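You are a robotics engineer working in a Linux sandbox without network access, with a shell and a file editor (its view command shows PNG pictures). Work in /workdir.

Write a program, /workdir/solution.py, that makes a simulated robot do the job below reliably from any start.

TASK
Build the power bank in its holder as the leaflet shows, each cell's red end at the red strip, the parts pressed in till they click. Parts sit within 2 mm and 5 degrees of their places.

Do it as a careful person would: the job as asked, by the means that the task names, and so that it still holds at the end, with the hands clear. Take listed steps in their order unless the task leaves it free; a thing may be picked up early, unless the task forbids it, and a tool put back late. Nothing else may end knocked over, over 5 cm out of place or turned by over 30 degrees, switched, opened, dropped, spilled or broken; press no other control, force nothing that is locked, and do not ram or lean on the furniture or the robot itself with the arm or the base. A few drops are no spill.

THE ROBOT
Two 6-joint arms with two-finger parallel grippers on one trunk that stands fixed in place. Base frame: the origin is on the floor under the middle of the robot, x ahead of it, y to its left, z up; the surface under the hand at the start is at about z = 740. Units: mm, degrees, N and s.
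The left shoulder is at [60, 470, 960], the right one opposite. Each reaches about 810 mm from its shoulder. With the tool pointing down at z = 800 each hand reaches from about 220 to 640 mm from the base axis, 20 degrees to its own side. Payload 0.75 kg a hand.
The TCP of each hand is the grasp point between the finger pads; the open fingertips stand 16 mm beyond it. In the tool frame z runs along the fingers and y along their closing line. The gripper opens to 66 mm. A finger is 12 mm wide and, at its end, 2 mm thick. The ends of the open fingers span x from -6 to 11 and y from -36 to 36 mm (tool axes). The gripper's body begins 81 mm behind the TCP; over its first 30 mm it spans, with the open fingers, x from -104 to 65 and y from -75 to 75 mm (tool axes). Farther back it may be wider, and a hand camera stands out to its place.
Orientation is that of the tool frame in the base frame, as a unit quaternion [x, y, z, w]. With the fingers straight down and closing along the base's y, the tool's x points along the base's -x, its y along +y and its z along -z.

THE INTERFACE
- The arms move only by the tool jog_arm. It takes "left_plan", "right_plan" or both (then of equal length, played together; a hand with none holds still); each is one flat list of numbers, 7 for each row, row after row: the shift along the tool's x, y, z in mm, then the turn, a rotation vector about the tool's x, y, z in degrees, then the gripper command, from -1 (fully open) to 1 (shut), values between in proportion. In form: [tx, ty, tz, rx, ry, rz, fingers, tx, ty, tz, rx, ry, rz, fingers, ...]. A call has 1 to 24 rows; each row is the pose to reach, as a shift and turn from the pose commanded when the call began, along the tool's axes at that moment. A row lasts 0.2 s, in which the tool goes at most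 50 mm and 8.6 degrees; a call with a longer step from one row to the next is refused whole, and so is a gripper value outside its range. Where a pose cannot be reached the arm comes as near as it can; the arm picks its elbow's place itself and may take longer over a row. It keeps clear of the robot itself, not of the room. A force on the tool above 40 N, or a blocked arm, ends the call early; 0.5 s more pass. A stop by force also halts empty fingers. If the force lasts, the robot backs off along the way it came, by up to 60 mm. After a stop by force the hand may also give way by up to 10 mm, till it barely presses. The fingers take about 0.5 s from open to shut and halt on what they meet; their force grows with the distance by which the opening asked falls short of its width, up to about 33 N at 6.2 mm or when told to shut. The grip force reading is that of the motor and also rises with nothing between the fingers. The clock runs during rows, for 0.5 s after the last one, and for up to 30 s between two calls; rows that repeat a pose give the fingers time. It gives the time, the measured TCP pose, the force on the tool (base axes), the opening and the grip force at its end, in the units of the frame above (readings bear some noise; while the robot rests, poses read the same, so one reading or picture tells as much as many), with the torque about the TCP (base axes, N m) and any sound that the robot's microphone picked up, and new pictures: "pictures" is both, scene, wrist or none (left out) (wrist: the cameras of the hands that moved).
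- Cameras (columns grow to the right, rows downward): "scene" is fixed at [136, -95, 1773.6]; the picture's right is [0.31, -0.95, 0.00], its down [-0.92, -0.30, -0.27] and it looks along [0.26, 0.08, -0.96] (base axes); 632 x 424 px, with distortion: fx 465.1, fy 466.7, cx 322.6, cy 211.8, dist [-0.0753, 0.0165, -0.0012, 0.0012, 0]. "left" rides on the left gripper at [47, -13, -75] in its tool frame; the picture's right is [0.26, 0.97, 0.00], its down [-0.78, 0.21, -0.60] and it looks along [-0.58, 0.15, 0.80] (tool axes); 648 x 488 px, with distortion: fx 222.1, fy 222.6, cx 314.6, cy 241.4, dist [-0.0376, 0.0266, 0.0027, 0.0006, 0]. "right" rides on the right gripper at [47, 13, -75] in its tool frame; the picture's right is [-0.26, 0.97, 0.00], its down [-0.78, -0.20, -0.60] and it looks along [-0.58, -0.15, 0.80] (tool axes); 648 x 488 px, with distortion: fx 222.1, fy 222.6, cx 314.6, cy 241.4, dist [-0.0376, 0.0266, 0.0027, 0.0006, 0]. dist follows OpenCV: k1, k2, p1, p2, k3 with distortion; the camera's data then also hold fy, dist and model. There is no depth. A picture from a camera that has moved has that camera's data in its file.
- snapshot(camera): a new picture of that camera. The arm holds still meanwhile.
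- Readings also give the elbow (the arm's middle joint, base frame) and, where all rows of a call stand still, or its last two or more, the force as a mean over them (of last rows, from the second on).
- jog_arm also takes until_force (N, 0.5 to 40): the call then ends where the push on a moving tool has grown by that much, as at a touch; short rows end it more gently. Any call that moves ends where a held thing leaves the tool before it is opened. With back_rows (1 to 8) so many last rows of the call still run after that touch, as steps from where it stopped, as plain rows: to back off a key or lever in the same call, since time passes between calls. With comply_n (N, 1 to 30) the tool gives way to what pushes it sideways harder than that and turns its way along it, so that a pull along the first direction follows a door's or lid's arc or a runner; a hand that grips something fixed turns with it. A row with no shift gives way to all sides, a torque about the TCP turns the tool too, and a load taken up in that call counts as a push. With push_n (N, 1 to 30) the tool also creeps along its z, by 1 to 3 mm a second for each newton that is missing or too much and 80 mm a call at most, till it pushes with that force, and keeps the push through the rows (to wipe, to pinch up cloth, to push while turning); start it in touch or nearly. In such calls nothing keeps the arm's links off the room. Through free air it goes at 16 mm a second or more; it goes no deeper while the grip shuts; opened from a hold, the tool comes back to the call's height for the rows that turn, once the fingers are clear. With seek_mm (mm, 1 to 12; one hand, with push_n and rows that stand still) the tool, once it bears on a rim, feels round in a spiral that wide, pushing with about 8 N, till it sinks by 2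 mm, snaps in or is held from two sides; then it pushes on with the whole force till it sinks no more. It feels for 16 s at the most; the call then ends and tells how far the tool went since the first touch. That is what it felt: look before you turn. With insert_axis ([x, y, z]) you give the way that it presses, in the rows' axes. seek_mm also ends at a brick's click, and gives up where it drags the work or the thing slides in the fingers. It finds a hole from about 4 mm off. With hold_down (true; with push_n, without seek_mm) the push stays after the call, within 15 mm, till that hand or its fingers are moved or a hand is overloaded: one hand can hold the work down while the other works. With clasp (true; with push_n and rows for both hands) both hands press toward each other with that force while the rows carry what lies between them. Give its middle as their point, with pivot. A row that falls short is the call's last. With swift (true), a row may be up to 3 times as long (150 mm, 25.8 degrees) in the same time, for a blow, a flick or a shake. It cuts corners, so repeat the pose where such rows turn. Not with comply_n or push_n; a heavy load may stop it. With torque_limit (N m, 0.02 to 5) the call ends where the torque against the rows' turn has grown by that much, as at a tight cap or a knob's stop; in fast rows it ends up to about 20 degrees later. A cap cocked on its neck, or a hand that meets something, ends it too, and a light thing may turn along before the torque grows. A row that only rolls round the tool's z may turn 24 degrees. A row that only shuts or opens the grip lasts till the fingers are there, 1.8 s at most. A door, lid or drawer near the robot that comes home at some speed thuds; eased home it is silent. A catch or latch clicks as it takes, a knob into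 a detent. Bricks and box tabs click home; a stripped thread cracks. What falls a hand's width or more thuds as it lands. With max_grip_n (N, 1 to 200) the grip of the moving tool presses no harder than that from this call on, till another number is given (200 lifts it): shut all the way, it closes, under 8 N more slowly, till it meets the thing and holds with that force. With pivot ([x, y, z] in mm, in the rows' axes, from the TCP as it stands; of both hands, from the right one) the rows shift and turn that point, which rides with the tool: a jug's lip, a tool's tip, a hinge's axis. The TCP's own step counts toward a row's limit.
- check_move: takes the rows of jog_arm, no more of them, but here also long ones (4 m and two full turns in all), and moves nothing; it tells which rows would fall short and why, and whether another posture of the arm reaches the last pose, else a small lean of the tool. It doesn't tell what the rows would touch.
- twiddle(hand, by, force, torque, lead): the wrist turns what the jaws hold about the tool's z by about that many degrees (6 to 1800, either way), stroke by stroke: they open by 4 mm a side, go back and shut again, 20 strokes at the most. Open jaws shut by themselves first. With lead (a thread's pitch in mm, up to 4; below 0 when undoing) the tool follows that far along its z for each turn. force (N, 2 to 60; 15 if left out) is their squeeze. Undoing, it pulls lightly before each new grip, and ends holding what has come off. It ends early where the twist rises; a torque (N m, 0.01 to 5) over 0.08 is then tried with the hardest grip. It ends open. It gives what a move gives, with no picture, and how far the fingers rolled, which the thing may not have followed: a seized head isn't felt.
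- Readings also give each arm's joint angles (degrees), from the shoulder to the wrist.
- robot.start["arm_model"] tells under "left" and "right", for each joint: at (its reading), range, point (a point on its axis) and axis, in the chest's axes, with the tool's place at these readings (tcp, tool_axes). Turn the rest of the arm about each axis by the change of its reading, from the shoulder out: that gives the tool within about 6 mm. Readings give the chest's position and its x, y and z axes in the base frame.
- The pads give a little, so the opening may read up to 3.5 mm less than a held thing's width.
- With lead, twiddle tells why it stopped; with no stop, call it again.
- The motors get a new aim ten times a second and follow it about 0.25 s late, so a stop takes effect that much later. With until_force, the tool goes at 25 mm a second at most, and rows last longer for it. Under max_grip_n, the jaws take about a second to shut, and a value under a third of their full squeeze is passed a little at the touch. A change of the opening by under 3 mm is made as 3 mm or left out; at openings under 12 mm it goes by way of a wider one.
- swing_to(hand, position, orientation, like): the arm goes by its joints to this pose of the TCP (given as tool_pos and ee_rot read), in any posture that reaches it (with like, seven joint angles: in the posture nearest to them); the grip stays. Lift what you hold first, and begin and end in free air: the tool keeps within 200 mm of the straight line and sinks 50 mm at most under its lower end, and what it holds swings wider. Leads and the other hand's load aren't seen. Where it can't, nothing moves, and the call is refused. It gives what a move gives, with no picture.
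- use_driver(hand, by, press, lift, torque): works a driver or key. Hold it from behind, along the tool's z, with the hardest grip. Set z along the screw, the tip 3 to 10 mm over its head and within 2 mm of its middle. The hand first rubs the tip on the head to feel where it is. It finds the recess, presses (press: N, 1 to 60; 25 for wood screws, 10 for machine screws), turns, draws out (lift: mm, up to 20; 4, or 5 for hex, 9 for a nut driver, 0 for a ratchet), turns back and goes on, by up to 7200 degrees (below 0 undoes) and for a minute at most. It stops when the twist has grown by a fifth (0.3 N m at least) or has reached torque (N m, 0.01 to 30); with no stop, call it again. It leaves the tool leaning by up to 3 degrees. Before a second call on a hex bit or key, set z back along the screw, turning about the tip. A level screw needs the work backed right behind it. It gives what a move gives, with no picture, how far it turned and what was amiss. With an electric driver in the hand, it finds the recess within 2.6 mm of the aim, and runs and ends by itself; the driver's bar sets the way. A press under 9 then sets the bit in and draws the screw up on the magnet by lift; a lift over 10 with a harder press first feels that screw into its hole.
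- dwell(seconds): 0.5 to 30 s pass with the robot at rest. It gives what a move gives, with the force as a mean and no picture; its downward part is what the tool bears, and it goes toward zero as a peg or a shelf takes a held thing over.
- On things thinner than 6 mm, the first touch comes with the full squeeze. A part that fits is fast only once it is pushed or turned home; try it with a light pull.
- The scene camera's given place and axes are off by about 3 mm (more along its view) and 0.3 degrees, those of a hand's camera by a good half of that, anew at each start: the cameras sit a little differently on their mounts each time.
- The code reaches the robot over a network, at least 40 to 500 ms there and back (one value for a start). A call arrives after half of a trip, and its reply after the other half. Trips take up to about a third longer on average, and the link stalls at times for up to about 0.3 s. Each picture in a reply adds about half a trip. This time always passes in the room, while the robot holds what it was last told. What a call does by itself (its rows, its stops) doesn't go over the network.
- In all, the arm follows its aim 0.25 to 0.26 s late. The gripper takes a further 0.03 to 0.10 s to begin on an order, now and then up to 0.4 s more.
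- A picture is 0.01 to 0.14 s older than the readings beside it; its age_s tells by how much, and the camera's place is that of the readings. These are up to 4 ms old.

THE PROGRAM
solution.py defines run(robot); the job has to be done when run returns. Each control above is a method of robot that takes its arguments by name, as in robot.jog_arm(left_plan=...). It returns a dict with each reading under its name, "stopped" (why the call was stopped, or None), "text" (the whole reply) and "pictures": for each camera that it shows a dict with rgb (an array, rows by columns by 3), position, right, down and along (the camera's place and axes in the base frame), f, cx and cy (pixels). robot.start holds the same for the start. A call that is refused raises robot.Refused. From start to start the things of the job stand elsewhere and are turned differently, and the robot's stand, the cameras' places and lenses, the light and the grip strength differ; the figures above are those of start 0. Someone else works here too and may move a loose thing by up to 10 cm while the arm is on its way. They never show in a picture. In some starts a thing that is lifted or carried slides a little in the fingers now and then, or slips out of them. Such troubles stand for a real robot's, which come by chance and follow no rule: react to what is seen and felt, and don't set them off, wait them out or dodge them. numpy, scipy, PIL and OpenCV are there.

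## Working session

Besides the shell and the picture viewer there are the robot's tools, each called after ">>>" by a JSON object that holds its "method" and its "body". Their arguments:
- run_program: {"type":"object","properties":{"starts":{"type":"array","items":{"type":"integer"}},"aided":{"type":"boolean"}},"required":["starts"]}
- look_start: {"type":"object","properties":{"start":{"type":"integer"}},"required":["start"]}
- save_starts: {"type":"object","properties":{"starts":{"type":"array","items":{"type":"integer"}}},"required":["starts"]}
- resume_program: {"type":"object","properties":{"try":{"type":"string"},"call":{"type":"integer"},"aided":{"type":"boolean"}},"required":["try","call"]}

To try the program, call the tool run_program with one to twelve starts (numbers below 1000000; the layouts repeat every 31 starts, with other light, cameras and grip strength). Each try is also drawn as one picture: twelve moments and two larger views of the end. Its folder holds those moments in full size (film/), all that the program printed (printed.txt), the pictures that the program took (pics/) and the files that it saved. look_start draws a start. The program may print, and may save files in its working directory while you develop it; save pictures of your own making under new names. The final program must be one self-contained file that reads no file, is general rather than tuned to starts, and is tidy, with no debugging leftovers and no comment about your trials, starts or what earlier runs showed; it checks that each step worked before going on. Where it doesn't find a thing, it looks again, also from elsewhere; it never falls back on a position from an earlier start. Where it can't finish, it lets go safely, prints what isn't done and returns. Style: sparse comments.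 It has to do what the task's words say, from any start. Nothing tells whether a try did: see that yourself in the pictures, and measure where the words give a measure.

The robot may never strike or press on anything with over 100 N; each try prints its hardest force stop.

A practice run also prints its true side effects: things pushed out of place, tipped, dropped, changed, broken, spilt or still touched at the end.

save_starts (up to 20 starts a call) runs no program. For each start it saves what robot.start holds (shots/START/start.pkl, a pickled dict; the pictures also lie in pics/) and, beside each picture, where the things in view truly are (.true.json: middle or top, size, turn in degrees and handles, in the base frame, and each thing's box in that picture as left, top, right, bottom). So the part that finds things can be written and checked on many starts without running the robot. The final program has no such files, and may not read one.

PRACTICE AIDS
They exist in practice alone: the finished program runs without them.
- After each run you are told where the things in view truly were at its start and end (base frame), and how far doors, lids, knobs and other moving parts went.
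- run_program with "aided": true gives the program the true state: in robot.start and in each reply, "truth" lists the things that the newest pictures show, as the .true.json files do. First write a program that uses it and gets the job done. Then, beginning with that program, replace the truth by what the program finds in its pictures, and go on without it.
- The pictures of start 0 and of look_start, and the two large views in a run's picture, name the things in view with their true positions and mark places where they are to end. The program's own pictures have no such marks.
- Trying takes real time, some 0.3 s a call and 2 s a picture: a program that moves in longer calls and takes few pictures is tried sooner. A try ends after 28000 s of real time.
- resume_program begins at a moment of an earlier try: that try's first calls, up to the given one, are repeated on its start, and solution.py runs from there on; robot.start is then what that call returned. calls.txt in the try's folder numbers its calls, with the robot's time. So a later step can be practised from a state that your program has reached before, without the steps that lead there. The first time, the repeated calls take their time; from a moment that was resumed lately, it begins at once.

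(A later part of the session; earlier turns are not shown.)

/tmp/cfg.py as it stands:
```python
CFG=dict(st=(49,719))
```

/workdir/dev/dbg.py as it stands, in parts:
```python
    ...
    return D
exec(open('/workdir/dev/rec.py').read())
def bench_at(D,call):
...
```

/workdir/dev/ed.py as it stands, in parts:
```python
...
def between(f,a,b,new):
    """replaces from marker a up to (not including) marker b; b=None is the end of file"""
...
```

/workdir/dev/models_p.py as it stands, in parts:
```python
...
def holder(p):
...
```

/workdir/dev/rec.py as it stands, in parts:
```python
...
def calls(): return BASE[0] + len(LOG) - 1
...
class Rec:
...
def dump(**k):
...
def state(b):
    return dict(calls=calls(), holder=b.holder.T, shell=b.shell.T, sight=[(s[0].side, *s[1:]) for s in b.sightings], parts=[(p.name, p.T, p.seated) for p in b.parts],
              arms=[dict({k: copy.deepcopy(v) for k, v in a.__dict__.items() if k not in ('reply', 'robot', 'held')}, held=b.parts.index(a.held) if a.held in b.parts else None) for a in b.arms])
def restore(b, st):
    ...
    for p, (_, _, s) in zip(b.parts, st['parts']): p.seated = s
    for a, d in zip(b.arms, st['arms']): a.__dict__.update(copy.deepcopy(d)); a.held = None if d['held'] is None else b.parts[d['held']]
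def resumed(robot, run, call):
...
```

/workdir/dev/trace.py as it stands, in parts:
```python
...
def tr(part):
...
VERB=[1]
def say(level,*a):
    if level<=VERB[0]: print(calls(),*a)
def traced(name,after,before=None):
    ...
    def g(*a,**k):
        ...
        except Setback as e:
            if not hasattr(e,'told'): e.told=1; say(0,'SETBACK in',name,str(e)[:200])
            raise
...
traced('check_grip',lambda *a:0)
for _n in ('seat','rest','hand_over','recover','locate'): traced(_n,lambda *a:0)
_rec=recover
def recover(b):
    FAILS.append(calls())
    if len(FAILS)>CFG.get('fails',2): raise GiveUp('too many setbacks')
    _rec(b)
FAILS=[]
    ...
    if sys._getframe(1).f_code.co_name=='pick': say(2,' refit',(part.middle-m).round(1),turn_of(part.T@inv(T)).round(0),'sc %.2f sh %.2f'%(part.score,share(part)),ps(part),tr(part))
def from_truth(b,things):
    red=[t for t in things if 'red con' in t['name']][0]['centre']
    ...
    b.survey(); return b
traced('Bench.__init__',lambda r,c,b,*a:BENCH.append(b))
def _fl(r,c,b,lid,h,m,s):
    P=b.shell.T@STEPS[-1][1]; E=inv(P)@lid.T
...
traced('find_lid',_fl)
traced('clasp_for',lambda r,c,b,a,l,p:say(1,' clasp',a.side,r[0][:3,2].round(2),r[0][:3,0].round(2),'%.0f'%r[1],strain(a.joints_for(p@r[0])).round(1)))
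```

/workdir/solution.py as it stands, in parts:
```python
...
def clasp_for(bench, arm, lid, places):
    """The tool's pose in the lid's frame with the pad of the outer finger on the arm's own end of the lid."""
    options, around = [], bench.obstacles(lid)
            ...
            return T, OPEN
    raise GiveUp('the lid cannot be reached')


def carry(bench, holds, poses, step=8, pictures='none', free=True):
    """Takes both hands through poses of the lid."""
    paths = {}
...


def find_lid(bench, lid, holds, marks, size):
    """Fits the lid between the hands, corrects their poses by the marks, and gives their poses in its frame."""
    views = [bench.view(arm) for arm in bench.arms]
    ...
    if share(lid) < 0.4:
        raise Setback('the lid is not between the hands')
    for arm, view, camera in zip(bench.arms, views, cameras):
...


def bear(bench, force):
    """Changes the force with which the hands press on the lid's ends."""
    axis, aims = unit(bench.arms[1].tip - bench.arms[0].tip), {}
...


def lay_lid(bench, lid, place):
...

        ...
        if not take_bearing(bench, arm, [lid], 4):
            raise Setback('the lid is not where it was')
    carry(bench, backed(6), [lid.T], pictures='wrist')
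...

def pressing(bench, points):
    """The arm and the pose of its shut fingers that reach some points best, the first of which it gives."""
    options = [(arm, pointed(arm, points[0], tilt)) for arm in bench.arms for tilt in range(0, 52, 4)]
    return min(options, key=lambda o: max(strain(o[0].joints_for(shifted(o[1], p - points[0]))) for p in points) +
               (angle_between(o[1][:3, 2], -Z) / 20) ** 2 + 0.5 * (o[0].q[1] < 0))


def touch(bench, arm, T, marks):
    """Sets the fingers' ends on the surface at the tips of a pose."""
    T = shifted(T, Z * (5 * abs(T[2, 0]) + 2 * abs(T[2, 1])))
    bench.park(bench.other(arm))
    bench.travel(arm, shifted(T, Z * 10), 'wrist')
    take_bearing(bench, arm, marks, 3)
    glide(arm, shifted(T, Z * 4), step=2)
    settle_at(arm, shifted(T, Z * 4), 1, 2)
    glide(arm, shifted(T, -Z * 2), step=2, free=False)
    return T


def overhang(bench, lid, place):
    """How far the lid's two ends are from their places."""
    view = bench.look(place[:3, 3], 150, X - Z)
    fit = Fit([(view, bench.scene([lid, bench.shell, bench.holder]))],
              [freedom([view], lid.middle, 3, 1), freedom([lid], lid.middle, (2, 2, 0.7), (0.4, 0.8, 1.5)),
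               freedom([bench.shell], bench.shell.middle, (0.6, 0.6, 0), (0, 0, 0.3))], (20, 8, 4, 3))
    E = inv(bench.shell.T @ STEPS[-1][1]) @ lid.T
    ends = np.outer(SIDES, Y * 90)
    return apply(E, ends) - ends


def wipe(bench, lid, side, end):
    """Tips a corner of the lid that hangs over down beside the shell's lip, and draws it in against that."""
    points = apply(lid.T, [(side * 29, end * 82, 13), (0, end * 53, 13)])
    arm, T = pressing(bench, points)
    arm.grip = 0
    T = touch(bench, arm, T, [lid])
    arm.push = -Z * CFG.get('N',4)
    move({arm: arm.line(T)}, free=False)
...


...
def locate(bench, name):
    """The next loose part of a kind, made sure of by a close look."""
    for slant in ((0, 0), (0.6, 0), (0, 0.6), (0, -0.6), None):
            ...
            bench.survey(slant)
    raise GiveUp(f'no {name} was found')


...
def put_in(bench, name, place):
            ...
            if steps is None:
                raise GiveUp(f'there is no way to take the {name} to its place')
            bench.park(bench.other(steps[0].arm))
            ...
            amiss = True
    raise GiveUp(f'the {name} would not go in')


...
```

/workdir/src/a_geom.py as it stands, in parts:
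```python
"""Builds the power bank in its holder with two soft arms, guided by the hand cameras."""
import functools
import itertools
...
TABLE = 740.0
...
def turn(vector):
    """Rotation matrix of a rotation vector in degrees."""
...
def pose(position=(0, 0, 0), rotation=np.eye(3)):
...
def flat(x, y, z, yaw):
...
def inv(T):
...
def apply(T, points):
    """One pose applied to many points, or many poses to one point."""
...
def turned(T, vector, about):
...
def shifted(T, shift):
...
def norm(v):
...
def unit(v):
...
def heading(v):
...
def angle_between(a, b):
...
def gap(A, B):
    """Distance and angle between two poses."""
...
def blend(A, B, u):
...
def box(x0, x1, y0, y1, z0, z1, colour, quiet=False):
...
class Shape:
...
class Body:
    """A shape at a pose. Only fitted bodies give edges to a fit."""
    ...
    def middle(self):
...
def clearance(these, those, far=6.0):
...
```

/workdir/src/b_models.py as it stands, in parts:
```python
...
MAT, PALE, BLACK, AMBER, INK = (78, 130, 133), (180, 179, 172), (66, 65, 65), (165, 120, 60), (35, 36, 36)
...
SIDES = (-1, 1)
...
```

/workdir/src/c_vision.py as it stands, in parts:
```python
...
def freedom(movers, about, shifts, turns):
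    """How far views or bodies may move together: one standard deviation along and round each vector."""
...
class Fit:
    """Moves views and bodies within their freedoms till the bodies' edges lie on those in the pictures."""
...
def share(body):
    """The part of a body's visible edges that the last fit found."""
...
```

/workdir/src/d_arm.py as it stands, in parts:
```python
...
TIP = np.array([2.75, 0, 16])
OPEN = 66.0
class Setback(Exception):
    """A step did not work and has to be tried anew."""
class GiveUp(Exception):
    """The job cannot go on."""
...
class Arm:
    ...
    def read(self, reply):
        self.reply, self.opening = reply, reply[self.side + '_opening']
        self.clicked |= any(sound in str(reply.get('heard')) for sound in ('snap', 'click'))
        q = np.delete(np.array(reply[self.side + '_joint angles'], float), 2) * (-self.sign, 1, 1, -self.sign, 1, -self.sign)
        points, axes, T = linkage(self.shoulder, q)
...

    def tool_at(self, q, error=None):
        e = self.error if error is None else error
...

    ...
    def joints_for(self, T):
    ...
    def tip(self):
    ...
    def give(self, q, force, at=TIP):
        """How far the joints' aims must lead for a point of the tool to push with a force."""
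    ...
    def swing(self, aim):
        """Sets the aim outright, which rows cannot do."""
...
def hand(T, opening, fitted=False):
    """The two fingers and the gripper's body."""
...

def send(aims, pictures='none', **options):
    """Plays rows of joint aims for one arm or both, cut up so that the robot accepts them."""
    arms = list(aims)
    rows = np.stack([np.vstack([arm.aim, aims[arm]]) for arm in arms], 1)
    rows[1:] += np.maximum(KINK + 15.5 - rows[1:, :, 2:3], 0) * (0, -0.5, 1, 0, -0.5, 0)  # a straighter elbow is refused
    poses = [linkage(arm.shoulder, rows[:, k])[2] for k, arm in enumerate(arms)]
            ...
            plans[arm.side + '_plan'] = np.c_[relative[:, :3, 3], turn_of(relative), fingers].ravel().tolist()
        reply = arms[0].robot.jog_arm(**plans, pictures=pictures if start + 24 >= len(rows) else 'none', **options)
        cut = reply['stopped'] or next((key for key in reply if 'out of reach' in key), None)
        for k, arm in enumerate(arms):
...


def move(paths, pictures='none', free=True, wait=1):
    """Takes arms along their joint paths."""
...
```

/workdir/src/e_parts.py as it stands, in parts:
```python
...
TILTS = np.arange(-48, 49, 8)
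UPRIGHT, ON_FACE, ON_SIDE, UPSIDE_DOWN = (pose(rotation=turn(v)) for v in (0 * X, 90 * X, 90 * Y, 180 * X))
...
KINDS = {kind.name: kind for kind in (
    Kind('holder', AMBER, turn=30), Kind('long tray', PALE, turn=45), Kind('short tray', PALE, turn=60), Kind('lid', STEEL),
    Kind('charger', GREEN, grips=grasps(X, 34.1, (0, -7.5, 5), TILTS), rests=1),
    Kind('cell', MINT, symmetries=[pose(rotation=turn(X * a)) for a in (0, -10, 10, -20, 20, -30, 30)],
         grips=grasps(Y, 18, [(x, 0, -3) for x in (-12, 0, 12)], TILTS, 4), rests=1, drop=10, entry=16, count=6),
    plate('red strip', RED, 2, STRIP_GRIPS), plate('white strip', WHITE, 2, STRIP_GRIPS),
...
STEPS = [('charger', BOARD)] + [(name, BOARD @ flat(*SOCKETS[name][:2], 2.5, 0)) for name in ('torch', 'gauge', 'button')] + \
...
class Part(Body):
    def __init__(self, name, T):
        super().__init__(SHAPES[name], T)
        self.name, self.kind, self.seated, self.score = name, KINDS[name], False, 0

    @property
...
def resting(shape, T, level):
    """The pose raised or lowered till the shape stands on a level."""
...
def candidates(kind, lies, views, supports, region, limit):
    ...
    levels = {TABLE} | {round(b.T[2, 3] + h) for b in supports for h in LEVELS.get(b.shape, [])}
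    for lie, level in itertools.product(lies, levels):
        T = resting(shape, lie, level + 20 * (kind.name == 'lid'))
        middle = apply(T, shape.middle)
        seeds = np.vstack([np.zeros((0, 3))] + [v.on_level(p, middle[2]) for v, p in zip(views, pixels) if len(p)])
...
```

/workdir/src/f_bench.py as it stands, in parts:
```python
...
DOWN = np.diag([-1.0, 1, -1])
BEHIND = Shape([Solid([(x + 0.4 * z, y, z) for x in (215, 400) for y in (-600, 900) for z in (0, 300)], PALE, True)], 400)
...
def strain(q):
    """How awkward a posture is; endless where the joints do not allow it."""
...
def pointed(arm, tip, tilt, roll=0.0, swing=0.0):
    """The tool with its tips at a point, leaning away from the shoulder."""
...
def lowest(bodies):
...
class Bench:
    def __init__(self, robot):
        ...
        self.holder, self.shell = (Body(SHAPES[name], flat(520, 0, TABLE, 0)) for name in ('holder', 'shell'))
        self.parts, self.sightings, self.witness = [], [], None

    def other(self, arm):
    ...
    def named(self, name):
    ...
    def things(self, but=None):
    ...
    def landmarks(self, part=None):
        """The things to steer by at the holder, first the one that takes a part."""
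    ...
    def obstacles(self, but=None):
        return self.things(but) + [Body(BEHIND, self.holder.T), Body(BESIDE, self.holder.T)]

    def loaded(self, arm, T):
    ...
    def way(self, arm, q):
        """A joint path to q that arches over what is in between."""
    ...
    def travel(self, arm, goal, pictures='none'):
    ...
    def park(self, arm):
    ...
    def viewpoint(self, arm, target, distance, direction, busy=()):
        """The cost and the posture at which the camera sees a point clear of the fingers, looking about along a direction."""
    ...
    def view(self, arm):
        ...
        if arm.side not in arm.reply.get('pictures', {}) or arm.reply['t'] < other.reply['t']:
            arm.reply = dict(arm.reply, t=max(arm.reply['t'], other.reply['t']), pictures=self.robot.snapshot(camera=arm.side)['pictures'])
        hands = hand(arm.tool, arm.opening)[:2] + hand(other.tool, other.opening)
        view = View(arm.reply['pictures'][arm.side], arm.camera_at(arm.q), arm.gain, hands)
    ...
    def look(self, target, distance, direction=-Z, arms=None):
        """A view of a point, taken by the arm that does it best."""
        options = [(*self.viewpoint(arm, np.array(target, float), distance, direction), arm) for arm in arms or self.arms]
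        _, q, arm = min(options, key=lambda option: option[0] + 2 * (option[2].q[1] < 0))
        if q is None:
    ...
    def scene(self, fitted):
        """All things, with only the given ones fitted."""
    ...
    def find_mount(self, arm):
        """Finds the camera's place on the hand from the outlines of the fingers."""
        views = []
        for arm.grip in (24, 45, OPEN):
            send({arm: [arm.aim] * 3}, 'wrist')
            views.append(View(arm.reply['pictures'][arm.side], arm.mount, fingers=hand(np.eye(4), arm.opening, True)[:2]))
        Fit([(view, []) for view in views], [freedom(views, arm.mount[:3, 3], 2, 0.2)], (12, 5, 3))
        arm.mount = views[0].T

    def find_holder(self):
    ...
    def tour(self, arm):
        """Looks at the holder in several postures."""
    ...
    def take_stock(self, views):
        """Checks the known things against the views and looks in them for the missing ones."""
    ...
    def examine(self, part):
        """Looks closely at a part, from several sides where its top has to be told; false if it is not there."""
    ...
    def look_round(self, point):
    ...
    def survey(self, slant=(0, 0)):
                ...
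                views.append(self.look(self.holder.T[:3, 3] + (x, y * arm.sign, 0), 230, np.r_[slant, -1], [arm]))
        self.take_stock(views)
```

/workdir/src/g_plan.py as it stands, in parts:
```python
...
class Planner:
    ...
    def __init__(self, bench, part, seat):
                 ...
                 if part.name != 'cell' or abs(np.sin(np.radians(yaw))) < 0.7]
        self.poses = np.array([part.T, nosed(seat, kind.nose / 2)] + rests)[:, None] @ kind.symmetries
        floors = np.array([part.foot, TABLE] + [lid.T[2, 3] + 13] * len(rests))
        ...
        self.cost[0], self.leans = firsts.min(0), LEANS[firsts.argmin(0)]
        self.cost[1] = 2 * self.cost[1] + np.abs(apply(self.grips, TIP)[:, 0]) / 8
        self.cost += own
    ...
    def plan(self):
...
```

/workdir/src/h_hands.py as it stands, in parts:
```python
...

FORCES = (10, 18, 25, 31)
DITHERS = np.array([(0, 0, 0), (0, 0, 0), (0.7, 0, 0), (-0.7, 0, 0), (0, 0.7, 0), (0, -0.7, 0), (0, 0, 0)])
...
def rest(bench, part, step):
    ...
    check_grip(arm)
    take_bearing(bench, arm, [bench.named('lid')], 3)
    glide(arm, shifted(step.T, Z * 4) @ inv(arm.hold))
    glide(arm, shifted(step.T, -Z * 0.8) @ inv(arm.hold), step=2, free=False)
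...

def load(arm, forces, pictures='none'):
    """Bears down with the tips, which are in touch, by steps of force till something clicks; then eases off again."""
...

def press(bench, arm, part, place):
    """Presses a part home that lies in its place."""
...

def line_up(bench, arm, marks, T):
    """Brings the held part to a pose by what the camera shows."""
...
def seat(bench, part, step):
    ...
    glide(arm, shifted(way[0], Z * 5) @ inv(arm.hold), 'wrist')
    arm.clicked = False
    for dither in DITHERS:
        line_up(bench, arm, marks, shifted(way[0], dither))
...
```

>>> {"method": "resume_program", "body": {"try": "049_start7", "call": 719, "aided": true}}

```text
start 7: the program ran to its end; ended at 1632 s after 23 calls; force stops 0; side effects: none; picture: runs/050_start7/film.png
truly, at the start (base frame, mm): red contact strip middle [639.0, 203.0, 754.0], turned -91.0 degrees; white contact strip middle [593.0, 204.0, 754.0], turned -91.0 degrees; protection board middle [524.0, -246.0, 754.0], turned -108.0 degrees; round cell middle [322.0, 182.0, 749.0], turned -146.0 degrees; round cell middle [416.0, 207.0, 755.0], turned 89.0 degrees; round cell middle [416.0, 124.0, 755.0], turned 104.0 degrees; round cell middle [515.0, 259.0, 755.0], turned -91.0 degrees; round cell middle [514.0, 205.0, 755.0], turned -91.0 degrees; round cell middle [530.0, 100.0, 752.0], turned 130.0 degrees; charger board middle [473.0, -317.0, 759.0], turned -111.0 degrees; charge gauge middle [505.0, -202.0, 751.0], turned 168.0 degrees; power button middle [387.0, -320.0, 750.0], turned -144.0 degrees; torch module middle [332.0, 20.0, 745.0], turned -50.0 degrees; upper shell middle [420.0, -23.0, 767.0], turned -81.0 degrees; parts board middle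 [445.0, -258.0, 747.0], turned -108.0 degrees; lower shell middle [535.0, -35.0, 762.0], turned -90.0 degrees
truly, at the end (base frame, mm): upper shell middle [535.0, -35.0, 773.0], turned -90.0 degrees; lower shell middle [535.0, -35.0, 762.0], turned -90.0 degrees; parts board middle [420.0, -23.0, 756.0], turned -79.0 degrees; parts board middle [444.0, -259.0, 747.0], turned -107.0 degrees; thumb nut middle [450.0, 445.0, 758.0], turned -90.0 degrees; thumb nut middle [450.0, 495.0, 758.0], turned -90.0 degrees; thumb nut middle [450.0, 395.0, 758.0], turned -90.0 degrees; parts board middle [521.0, 204.0, 746.0], turned -91.0 degrees; rubber cushion middle [498.0, 445.0, 755.0], turned -90.0 degrees; rubber cushion middle [498.0, 495.0, 755.0], turned -90.0 degrees; thumb nut middle [450.0, 345.0, 758.0], turned -90.0 degrees; rubber cushion middle [498.0, 395.0, 755.0], turned -90.0 degrees; stop peg middle [542.0, 445.0, 760.0], turned -90.0 degrees; stop peg middle [542.0, 495.0, 760.0], turned -90.0 degrees; stop peg middle [542.0, 395.0, 760.0], turned -90.0 degrees; rubber cushion middle [498.0, 345.0, 755.0], turned -90.0 degrees
off [ 3.23 -0.16  0.93] [-2.63 -0.25  1.94] shell [ 0.57 -0.02  0.  ] 0.64 true [535 -35 775] t0 y-89
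  wipe [-16.   14.1   1. ] true [535 -34 774] t0 y-91
  wipe [-27.4  24.9   0.9] true [535 -34 774] t0 y-91
  wipe [-32.8  30.3   0.8] true [535 -34 774] t0 y-91
  wipe [-37.6  34.8   0.8] true [535 -34 774] t0 y-91
off [-0.09 -0.23  0.25] [-0.4  -0.24  1.11] shell [0.19 0.3  0.  ] 0.93 true [534 -34 774] t0 y-90
740  load True 2 [-0.1  0.4 -1.5] [10.6, 9.3, 18.3] 
[[ 0.41 -0.35 -0.53]
 [-0.1  -0.35 -0.18]] true [535 -35 773] t0 y-90
```

```bash
cd /workdir && cat > src/i_lid.py <<'EOF'


# ---------------------------------------------------------------- the lid, which is too wide for one hand

CLASP = 6.0
STAND = Shape([box(-32, 32, -77, 77, -20, 11, PALE, True)], 20)


def clasp_for(bench, arm, lid, places):
    """The tool's pose in the lid's frame with the pad of the outer finger on the arm's own end of the lid."""
    options, around = [], bench.obstacles(lid)
    for tilt, lean, flip in itertools.product(range(16, 48, 4), range(-24, 25, 4), SIDES):
        z = turn(-Y * lean) @ turn(-X * tilt * arm.sign) @ -Z
        x = unit(np.cross(z, Y)) * flip
        R = np.c_[x, np.cross(z, x), z]
        T = pose((0, 92 * arm.sign, 6) - R @ (TIP + Y * OPEN / 2 * np.sign(R[1, 1]) * arm.sign), R)
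        options.append((strain(arm.joints_for(places @ T)).max() + (lean / 10) ** 2 + ((tilt - 15) / 15) ** 2 + (x[0] < 0), T))
    for cost, T in sorted(options, key=lambda option: option[0]):
        hands = [hand(P @ T, OPEN) for P in places]
        if np.isfinite(cost) and all(clearance(h[2:], around) > 5 and clearance(h[:2], around) > 1 for h in hands):
            return T
    raise GiveUp('the lid cannot be reached')


def carry(holds, poses, step=8, pictures='wrist', free=True):
    """Takes both hands through poses of the lid."""
    paths = {arm: [arm.tool] + [T @ hold for T in poses] for arm, hold in holds.items()}
    counts = [int(max(max(np.divide(gap(*tools[k:k + 2]), (step, 3))) for tools in paths.values())) + 2 for k in range(len(poses))]
    move({arm: arm.joints_for(np.array([blend(A, B, u) for A, B, n in zip(tools, tools[1:], counts) for u in np.arange(1, n + 1) / n]))
          for arm, tools in paths.items()}, pictures, free, 2)


def find_lid(bench, lid, holds, marks=()):
    """Fits the lid between the hands, corrects their poses by the marks, and gives their poses in its frame."""
    views, bodies = [bench.view(arm) for arm in bench.arms], bench.scene([lid, *marks])
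    cameras = [view.T for view in views]
    T = blend(*(arm.tool @ inv(hold) for arm, hold in holds.items()), 0.5)
    span, own = bench.arms[0].tip - bench.arms[1].tip, np.subtract(*(apply(T @ hold, TIP) for hold in holds.values()))
    lid.T = turned(T, np.degrees(np.cross(unit(own), unit(span))), apply(T, lid.shape.middle))
    for size in (1.5, 4):
        freedoms = [freedom([view], arm.tip, 0.9, 0.3) for view, arm in zip(views, bench.arms)]
        freedoms += [freedom([lid], lid.middle, size, lid.T[:3, :3].T * [[size / 2], [1.5 * size], [size / 2]])]
        freedoms += [freedom(views + [lid], lid.middle, 2, 0.6)] * bool(marks)
        Fit([(view, bodies) for view in views], freedoms, (10 * size, 8, 3))
        if share(lid) > 0.55:
            for arm, view, camera in zip(bench.arms, views, cameras):
                arm.local = view.T @ inv(camera) @ arm.local
            return {arm: inv(lid.T) @ arm.tool for arm in bench.arms}
    raise Setback('the lid is not between the hands')


def bear(bench, lid, force):
    """Changes the force with which the hands press on the lid's ends."""
    aims = {}
    for arm in bench.arms:
        push = -lid.T[:3, 1] * arm.sign * force
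        aims[arm] = arm.aim + np.outer(np.r_[np.linspace(0, 1, 8)[1:], 1], arm.give(arm.q, push - arm.push))
        arm.push = push
    send(aims, 'wrist')


def lay_lid(bench, lid, place):
    """Carries the lid between both hands and sets it on the shell."""
    places = np.array([lid.T, flat(*lid.T[:2, 3], place[2, 3] + 28, heading(lid.T[:3, 0])), shifted(place, Z * 28), place])
    holds, marks = {arm: clasp_for(bench, arm, lid, places) for arm in bench.arms}, bench.landmarks()

    def backed(distance):
        return {arm: shifted(hold, Y * arm.sign * distance) for arm, hold in holds.items()}
    for arm in sorted(bench.arms, key=lambda arm: -arm.q[1]):
        arm.grip = OPEN
        bench.travel(arm, shifted(lid.T @ backed(10)[arm], Z * 30), 'wrist')
        if not take_bearing(bench, arm, [lid], 4):
            raise Setback('the lid is not where it was')
    carry(backed(6), [lid.T])
    if not all([take_bearing(bench, arm, [lid]) for arm in bench.arms]):
        raise Setback('the lid is not where it was')
    for distance in (3, 2.5, 0):
        carry(backed(distance), [lid.T], 2, 'none', distance > 0)
    bear(bench, lid, CLASP)
    holds = find_lid(bench, lid, holds)
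    if abs(lid.T[2, 3] - TABLE - 20) < 4 and gap(lid.T, place)[0] > 50:
        bench.stands.append(Body(STAND, lid.T))
    carry(holds, [shifted(lid.T, Z * 18), places[1]], 5)
    holds = find_lid(bench, lid, holds)
    carry(holds, [places[2]], 10)
    for height in (16, 8, 6, 6, 6, 6):
        holds = find_lid(bench, lid, holds, marks)
        off = overhang(lid, place)
        if np.abs(off[:, :2]).max() < 1.3 and off[:, 2].max() < 10:
            break
        carry(holds, [shifted(place, Z * height)], 3)
    carry(holds, [place], 2, free=False)
    holds = find_lid(bench, lid, holds, marks)
    bear(bench, lid, 0)
    carry(backed(10), [lid.T, shifted(lid.T, Z * 28)], 4, 'none', False)


def overhang(lid, place):
    """How far the lid's two ends are from their places."""
    ends = np.outer(SIDES, Y * 90)
    return apply(inv(place) @ lid.T, ends) - ends


def inspect_lid(bench, lid):
    view = bench.look(lid.middle, 150, X - Z)
    camera, bench.shell.T = view.T, bench.holder.T
    Fit([(view, bench.scene([lid, bench.shell, bench.holder]))],
        [freedom([view], lid.middle, 3, 1), freedom([lid], lid.middle, (2.5, 2.5, 1), (0.5, 1, 1.5)),
         freedom([bench.shell], bench.shell.middle, (0.5, 0.5, 0), (0, 0, 0.25))], (20, 8, 4, 3))
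    if share(lid) < 0.5:
        raise Setback('the lid is not on the shell')


def wipe(bench, lid, side, end):
    """Tips a corner of the lid that hangs over down beside the shell's lip, and draws it in against that."""
    corner, inner = apply(lid.T, [(side * 29, end * 82, 13), (0, end * 53, 13)])
    arm, T = pressing(bench, [corner, inner])
    T = touch(bench, arm, T, [lid])
    for arm.push, shift in ((-4 * Z, 0), (2 * unit(inner - corner) - 4 * Z, 0.8)):
        glide(arm, shifted(T, (inner - corner) * shift), step=3, free=False)
    arm.push = np.zeros(3)
    rise(arm, 20)


def close(bench, lid, place):
    """Gets the lid onto the shell, squares it up and presses it home."""
    if np.abs(overhang(lid, bench.shell.T @ place)).max() > 9:
        lay_lid(bench, lid, bench.shell.T @ place)
    wiped = 0
    for attempt in range(9):
        inspect_lid(bench, lid)
        off = overhang(lid, bench.shell.T @ place)
        if np.abs(off).max() > 9:
            break
        if np.abs(off[:, :2]).max() > 0.9 and wiped < 2 or attempt and not wiped:
            end = int(off[:, 1].mean() > 0) if abs(off[:, 1].mean()) > 0.7 else np.abs(off[:, 0]).argmax()
            wipe(bench, lid, np.sign(off[end, 0]), SIDES[end])
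            wiped += 1
        elif press(bench, *pressing(bench, [apply(lid.T, Z * 13)]), [lid]):
            lid.seated = True
            return
        else:
            wiped = 0
    raise Setback('the lid does not click')
EOF
cat > src/j_job.py <<'EOF'


# ---------------------------------------------------------------- the job

def prepare(bench):
    for arm in bench.arms:
        arm.swing(arm.aim)
        bench.park(arm)
        bench.find_mount(arm)
    bench.find_holder()
    for arm in bench.arms:
        bench.tour(arm)
    bench.survey()


def locate(bench, name):
    """The next loose part of a kind, made sure of by a close look."""
    for slant in ((0, 0), (0.6, 0), (0, 0.6), (0, -0.6), None):
        for _ in range(4):
            loose = [p for p in bench.parts if p.name == name and not p.seated]
            if not loose:
                break
            part = min(loose, key=lambda p: norm(p.middle - bench.holder.middle) + 500 * p.failures)
            if bench.examine(part):
                return part
            bench.parts.remove(part)
            bench.look_round(part.middle)
        if slant:
            bench.survey(slant)
    raise GiveUp(f'no {name} was found')


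def recover(bench):
    """Gets both hands into free air after a setback, and gives the parts that they have lost."""
    lost = []
    for arm in bench.arms:
        arm.push = np.zeros(3)
        if arm.held and (not gripped(arm) or arm.held is bench.other(arm).held and gripped(bench.other(arm))):
            part = arm.held
            let_go(arm, 14)
            lost += [part] * (part is not bench.other(arm).held)
    for arm in sorted(bench.arms, key=lambda arm: arm.held is not None):
        if arm.tip[2] < TABLE + 70:
            rise(arm, 40)
        arm.swing(arm.aim)
        if not arm.held:
            bench.park(arm)
    return lost


def put_in(bench, name, place):
    """Takes a part to its place step by step, planning anew after each, till it is seated."""
    part, amiss = None, False
    for _ in range(40):
        try:
            if amiss:
                for part in recover(bench):
                    bench.parts.remove(part)
                    bench.look_round(part.middle * (1, 1, 0) + Z * TABLE)
                part, amiss = next((arm.held for arm in bench.arms if arm.held), None), False
            if not bench.named('lid'):
                locate(bench, 'lid')
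            part = part or locate(bench, name)
            if name == 'lid':
                return close(bench, part, place)
            bearer = next((arm for arm in bench.arms if arm.held), None)
            steps = Planner(bench, part, bench.shell.T @ place).plan()
            if bearer and (steps is None or part.failures > 1):
                set_down(bench, bearer)
                part.failures, part = 0, None
            elif steps is None:
                part.failures += 1
                if part.failures > 2:
                    raise GiveUp(f'there is no way to take the {name} to its place')
                part = None
            else:
                bench.park(bench.other(steps[0].arm))
                {'pick': pick, 'rest': rest, 'pass': hand_over, 'seat': seat}[steps[0].what](bench, part, steps[0])
                if part.seated:
                    return
        except Setback:
            amiss = True
    raise GiveUp(f'the {name} would not go in')


def withdraw(bench):
    """Leaves the hands empty and clear of the work."""
    for _ in range(3):
        try:
            recover(bench)
            for arm in bench.arms:
                if arm.held:
                    set_down(bench, arm)
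                    bench.park(arm)
            return
        except Setback:
            continue


def run(robot):
    bench, left = Bench(robot), list(STEPS)
    try:
        prepare(bench)
        while left:
            put_in(bench, *left[0])
            left.pop(0)
        print('The power bank is built.')
    except (GiveUp, Setback) as trouble:
        print(f'Stopped, since {trouble}. Not put in: {", ".join(name for name, _ in left)}.')
    withdraw(bench)
EOF
./e <<'EOF'
sub(D,"""        self.reply, self.opening = reply, reply[self.side + '_opening']
        self.clicked |= any(sound in str(reply.get('heard')) for sound in ('snap', 'click'))
""","""        self.reply, self.opening = reply, reply[self.side + '_opening']
        self.listen(reply)
""")
sub(D,"""    def tool_at(self""","""    def listen(self, reply):
        self.clicked |= any(sound in str(reply.get('heard')) for sound in ('snap', 'click'))

    def tool_at(self""")
sub(D,"""        reply = arms[0].robot.jog_arm(**plans, pictures=pictures if start + 24 >= len(rows) else 'none', **options)
""","""        try:
            reply = robot.jog_arm(**plans, pictures=pictures if start + 24 >= len(rows) else 'none')
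        except robot.Refused as refusal:
            raise Setback(refusal)
""")
sub(D,"def send(aims, pictures='none', **options):","def send(aims, pictures='none'):")
sub(D,"    arms = list(aims)\n","    arms = list(aims)\n    robot = arms[0].robot\n")
sub(F,"""            arm.reply = dict(arm.reply, t=max(arm.reply['t'], other.reply['t']), pictures=self.robot.snapshot(camera=arm.side)['pictures'])
""","""            reply = self.robot.snapshot(camera=arm.side)
            arm.reply = dict(arm.reply, t=max(arm.reply['t'], other.reply['t']), pictures=reply['pictures'])
            for listener in self.arms:
                listener.listen(reply)
""")
sub(F,"self.parts, self.sightings, self.witness = [], [], None","self.parts, self.stands, self.sightings, self.witness = [], [], [], None")
sub(F,"return self.things(but) + [Body(BEHIND","return self.things(but) + self.stands + [Body(BEHIND")
sub(F,"""        options = [(*self.viewpoint(arm, np.array(target, float), distance, direction), arm) for arm in arms or self.arms]
""","""        arms = arms or [arm for arm in self.arms if not arm.held]
        options = [(*self.viewpoint(arm, np.array(target, float), distance, direction), arm) for arm in arms]
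""")
between(F,"        views = []\n        for arm in self.arms:\n            for x, y in ((110","        self.take_stock(views)\n\n" if 0 else None,"""        views = []
        for arm, (x, y) in itertools.product(self.arms, ((110, 40), (90, 230), (-120, 260), (-140, 40))):
            with contextlib.suppress(Setback):
                views.append(self.look(self.holder.T[:3, 3] + (x, y * arm.sign, 0), 230, np.r_[slant, -1], None if arm.held else [arm]))
        self.take_stock(views)
""")
sub(A,"import functools","import contextlib\nimport functools")
sub(E,"""        self.name, self.kind, self.seated, self.score = name, KINDS[name], False, 0
""","""        self.name, self.kind, self.symmetries = name, KINDS[name], KINDS[name].symmetries
        self.seated, self.score, self.failures = False, 0, 0
""")
sub(E,"""    for lie, level in itertools.product(lies, levels):
        T = resting(shape, lie, level + 20 * (kind.name == 'lid'))
""","""    for lie, level, stand in itertools.product(lies, levels, (0, 20) if kind.name == 'lid' else (0,)):
        T = resting(shape, lie, level + stand)
""")
sub(E,"for x in (-12, 0, 12)], TILTS, 4)","for x in (-24, -12, 0, 12, 24)], TILTS, 4)")
sub(G,"[:, None] @ kind.symmetries","[:, None] @ part.symmetries")
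sub(G,"self.cost[1] = 2 * self.cost[1] + np.abs(apply(self.grips, TIP)[:, 0]) / 8","self.cost[1] = 2 * self.cost[1] + np.abs(apply(self.grips, TIP)[:, 0]) / 8 + 12 * (np.abs(apply(self.grips, TIP)[:, 0]) > 18) * (part.name == 'cell')")
sub(H,"FORCES = (10, 18, 25, 31)","FORCES = (10, 18, 25, 31, 37)")
sub(H,"""    take_bearing(bench, arm, [bench.named('lid')], 3)
""","""    if not take_bearing(bench, arm, [bench.named('lid')], 3):
        bench.parts.remove(bench.named('lid'))
        raise Setback('the lid is not where it was')
""")
sub(H,"def load(arm","""def set_down(bench, arm):
    \"\"\"Puts the held part on a free spot of the table, as it is held.\"\"\"
    part, around = arm.held, bench.obstacles()
    spots = [shifted(turned(arm.tool, Z * yaw, arm.tip), (x, y, 0) - arm.tip)
             for x in range(300, 500, 30) for y in range(-240, 241, 30) for yaw in (0, -30, 30)]
    spots = [shifted(T, Z * (TABLE + 0.5 - lowest(bench.loaded(arm, T)))) for T in spots]
    for T in sorted(spots, key=lambda T: strain(arm.joints_for(T))):
        if clearance(bench.loaded(arm, T), around, 26) > 25:
            bench.travel(arm, hover(arm, T, 20))
            glide(arm, T, step=3, free=False)
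            let_go(arm, 14)
            return rise(arm, 40)
    raise Setback('no spot is free')


def load(arm""")
between(H,"def press(bench","def line_up",'''def pressing(bench, points):
    """The arm that reaches some points best with shut fingers, and its pose at the first of them."""
    def cost(option):
        arm, T = option
        return max(strain(arm.joints_for(shifted(T, p - points[0]))) for p in points) + \\
            (angle_between(T[:3, 2], -Z) / 20) ** 2 + 0.5 * (arm.q[1] < 0)
    arm, T = min(((arm, pointed(arm, points[0], tilt)) for arm in bench.arms for tilt in range(0, 52, 4)), key=cost)
    arm.grip = 0
    return arm, T


def touch(bench, arm, T, marks):
    """Sets the fingers' ends on the surface at the tips of a pose."""
    T = shifted(T, Z * (5 * abs(T[2, 0]) + 2 * abs(T[2, 1])))
    if gap(arm.tool, T)[0] > 35:
        bench.park(bench.other(arm))
        bench.travel(arm, shifted(T, Z * 10), 'wrist')
    else:
        glide(arm, shifted(T, Z * 8), 'wrist')
    if not take_bearing(bench, arm, marks, 2.5):
        raise Setback('the work is not seen')
    glide(arm, shifted(T, Z * 4), step=2)
    settle_at(arm, shifted(T, Z * 4), 0.8)
    glide(arm, shifted(T, -Z * 2), step=2, free=False)
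    return T


def press(bench, arm, T, marks):
    """Presses on a part that lies in its place; true if it clicks."""
    arm.clicked = False
    touch(bench, arm, T, marks)
    load(arm, FORCES)
    rise(arm, 20)
    return arm.clicked


''')
between(H,"    arm.clicked = False\n    for dither",None,'''    arm.clicked, pressed = False, 0
    for dither in DITHERS:
        line_up(bench, arm, marks, shifted(way[0], dither))
        follow(arm, [shifted(T, dither) for T in way[1:]])
        load(arm, [5] * (part.name != 'cell'))
        off = offset_in_touch(bench, arm, marks, place)
        if arm.clicked or norm(off[0, :2]) < 2 and off[0, 2] < drop + 3 and off[:, 2].max() < max(drop + 5, kind.entry - 4):
            load(arm, FORCES[:1 if kind.thin else None] * (part.name != 'cell'))
            pressed += 1
            if arm.clicked or kind.entry > 5:
                break
        glide(arm, shifted(arm.tool, Z * (kind.entry + 4 - off[:, 2].min())), 'wrist', 3, False)
        if part.name == 'button' and pressed == 3:  # its ends look alike, but only one of them fits
            arm.hold, part.symmetries = arm.hold @ (kind.symmetries[1] if (arm.tool @ arm.hold)[2, 2] > 0 else UPRIGHT), kind.symmetries[::2]
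            raise Setback('the button is upside down')
    else:
        part.failures += 1
        raise Setback(f'the {part.name} does not go in')
    let_go(arm, 4 if part.name == 'cell' else 8)
    rise(arm, 20)
    arm.swing(arm.aim)
    if part.name == 'cell' and not arm.clicked:
        arm.grip = 8
        if not any(press(bench, arm, shifted(arm.tool, place[:3, 3] + (x, 0, 8.1) - arm.tip), marks) for x in (0, -12, 12)):
            raise Setback('the cell does not click')
    rise(arm, 30)
    part.T = place
    if kind.thin:
        confirm(bench, part, marks)
    part.seated = True


def confirm(bench, part, marks):
    """Makes sure by a look that a part which does not click stands in its place."""
    place, across = part.T, part.T[:3, 1]
    view = bench.look(part.middle, 130, across * np.sign(across @ (part.middle - bench.shell.middle)) - 1.2 * Z)
    Fit([(view, bench.scene(marks + [part]))], [freedom([view], part.middle, 3, 1), freedom([part], part.middle, 1.5, 1.5)], (20, 8, 3))
    if share(part) < 0.4 or gap(part.T, place)[0] > 2 or gap(part.T, place)[1] > 6:
        raise Setback(f'the {part.name} is not in its place')
    part.T = place
''')
EOF
cat > dev/r1.py <<'EOF'
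_run=run
def run(robot):
    robot=Rec(robot); VERB[0]=CFG.get('v',2); LOUD[0]=CFG.get('loud',0)
    try: _run(robot)
    finally: finish()
EOF
cat > dev/r2.py <<'EOF'
def run(robot):
    robot=Rec(robot); VERB[0]=CFG.get('v',2); LOUD[0]=CFG.get('loud',1)
    try:
        b=resumed(robot,*CFG['st'])
        for n in CFG.get('seated',[]): p=b.named(n); p.seated=True; p.T=b.shell.T@dict(STEPS)[n]
        exec(CFG.get('pre',''))
        for k in CFG['steps']: put_in(b,*STEPS[k])
    except GiveUp as e: say(0,'GIVEUP',e)
    finally: finish()
EOF
./e <<'EOF'
T='dev/trace.py'
sub(T,"""    if level<=VERB[0]: print(calls(),*a)""","""    if not OUT: OUT.append(open('trace.txt','w',buffering=1))
    print(calls(),*a,file=OUT[0])
    if level<=LOUD[0]: print(calls(),*a)
OUT=[]; LOUD=[0]; MARKS=[]
def finish():
    dump(); print('steps',' '.join(MARKS),'| calls',calls(),'cpu %.0f'%time.process_time())""")
sub(T,"say(0,'SETBACK in',name,str(e)[:200])","say(0,'SETBACK in',name,str(e)[:110])")
sub(T,"for _n in ('seat','rest','hand_over','recover','locate'): traced(_n,lambda *a:0)","""for _n in ('seat','rest','hand_over','recover','locate','close','lay_lid','touch','prepare'): traced(_n,lambda *a:0)
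traced('put_in',lambda r,c,b,n,p:(MARKS.append('%s%d'%(n[:2],calls())),say(1,'DONE',n)))
traced('set_down',lambda *a:say(0,'SET DOWN'))
traced('Bench.take_stock',lambda r,c,b,v:say(1,'STOCK',' | '.join('%s %.2f %s'%(p.name[:5],p.score,p.middle.round().astype(int)) for p in b.parts if not p.seated)))
traced('inspect_lid',lambda r,c,b,lid:say(1,' overhang',*overhang(lid,b.shell.T@STEPS[-1][1]).round(1),'%.2f'%share(lid),tr(lid)))
traced('wipe',lambda r,c,b,l,s,e:say(1,' wiped',s,e))
traced('confirm',lambda r,c,b,p,m:say(1,' confirmed %.2f'%share(p),tr(p)))""")
sub(T,"CFG.get('fails',2)","CFG.get('fails',12)")
sub(T,"    _rec(b)\n","    return _rec(b)\n")
sub(T,"def _fl(r,c,b,lid,h,m,s):","def _fl(r,c,b,lid,h,m=()):")
between(T,"traced('clasp_for'",None,"""traced('clasp_for',lambda r,c,b,a,l,p:say(1,' clasp',a.side,r[:3,2].round(2),r[:3,0].round(2),strain(a.joints_for(p@r)).round(1)))
""")
between(T,"def from_truth","traced('Bench.__init__'","")
sub(T,"if len(FAILS)>CFG.get('fails',12): raise","if len(FAILS)==CFG.get('fails',12)+1: raise")
sub('dev/rec.py',"parts=[(p.name, p.T, p.seated) for p in b.parts],","parts=[(p.name, p.T, p.seated) for p in b.parts], sided=[len(p.symmetries) < len(p.kind.symmetries) for p in b.parts],")
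sub('dev/rec.py',"    for a, d in zip(b.arms, st","    for p, s in zip(b.parts, st.get('sided', [])): p.symmetries = p.symmetries[::1 + s]\n    for a, d in zip(b.arms, st")
EOF
./mk r1 "loud=0"; tail -12 src/f_bench.py
```

```text
                refine(part, [view], others, 3, (16, 6, 3))
        return True

    def look_round(self, point):
        self.take_stock([self.look(point, 190, np.r_[slant, -1]) for slant in ((0.5, 0.3), (0, -0.3))])

    def survey(self, slant=(0, 0)):
        views = []
        for arm, (x, y) in itertools.product(self.arms, ((110, 40), (90, 230), (-120, 260), (-140, 40))):
            with contextlib.suppress(Setback):
                views.append(self.look(self.holder.T[:3, 3] + (x, y * arm.sign, 0), 230, np.r_[slant, -1], None if arm.held else [arm]))
        self.take_stock(views)
```

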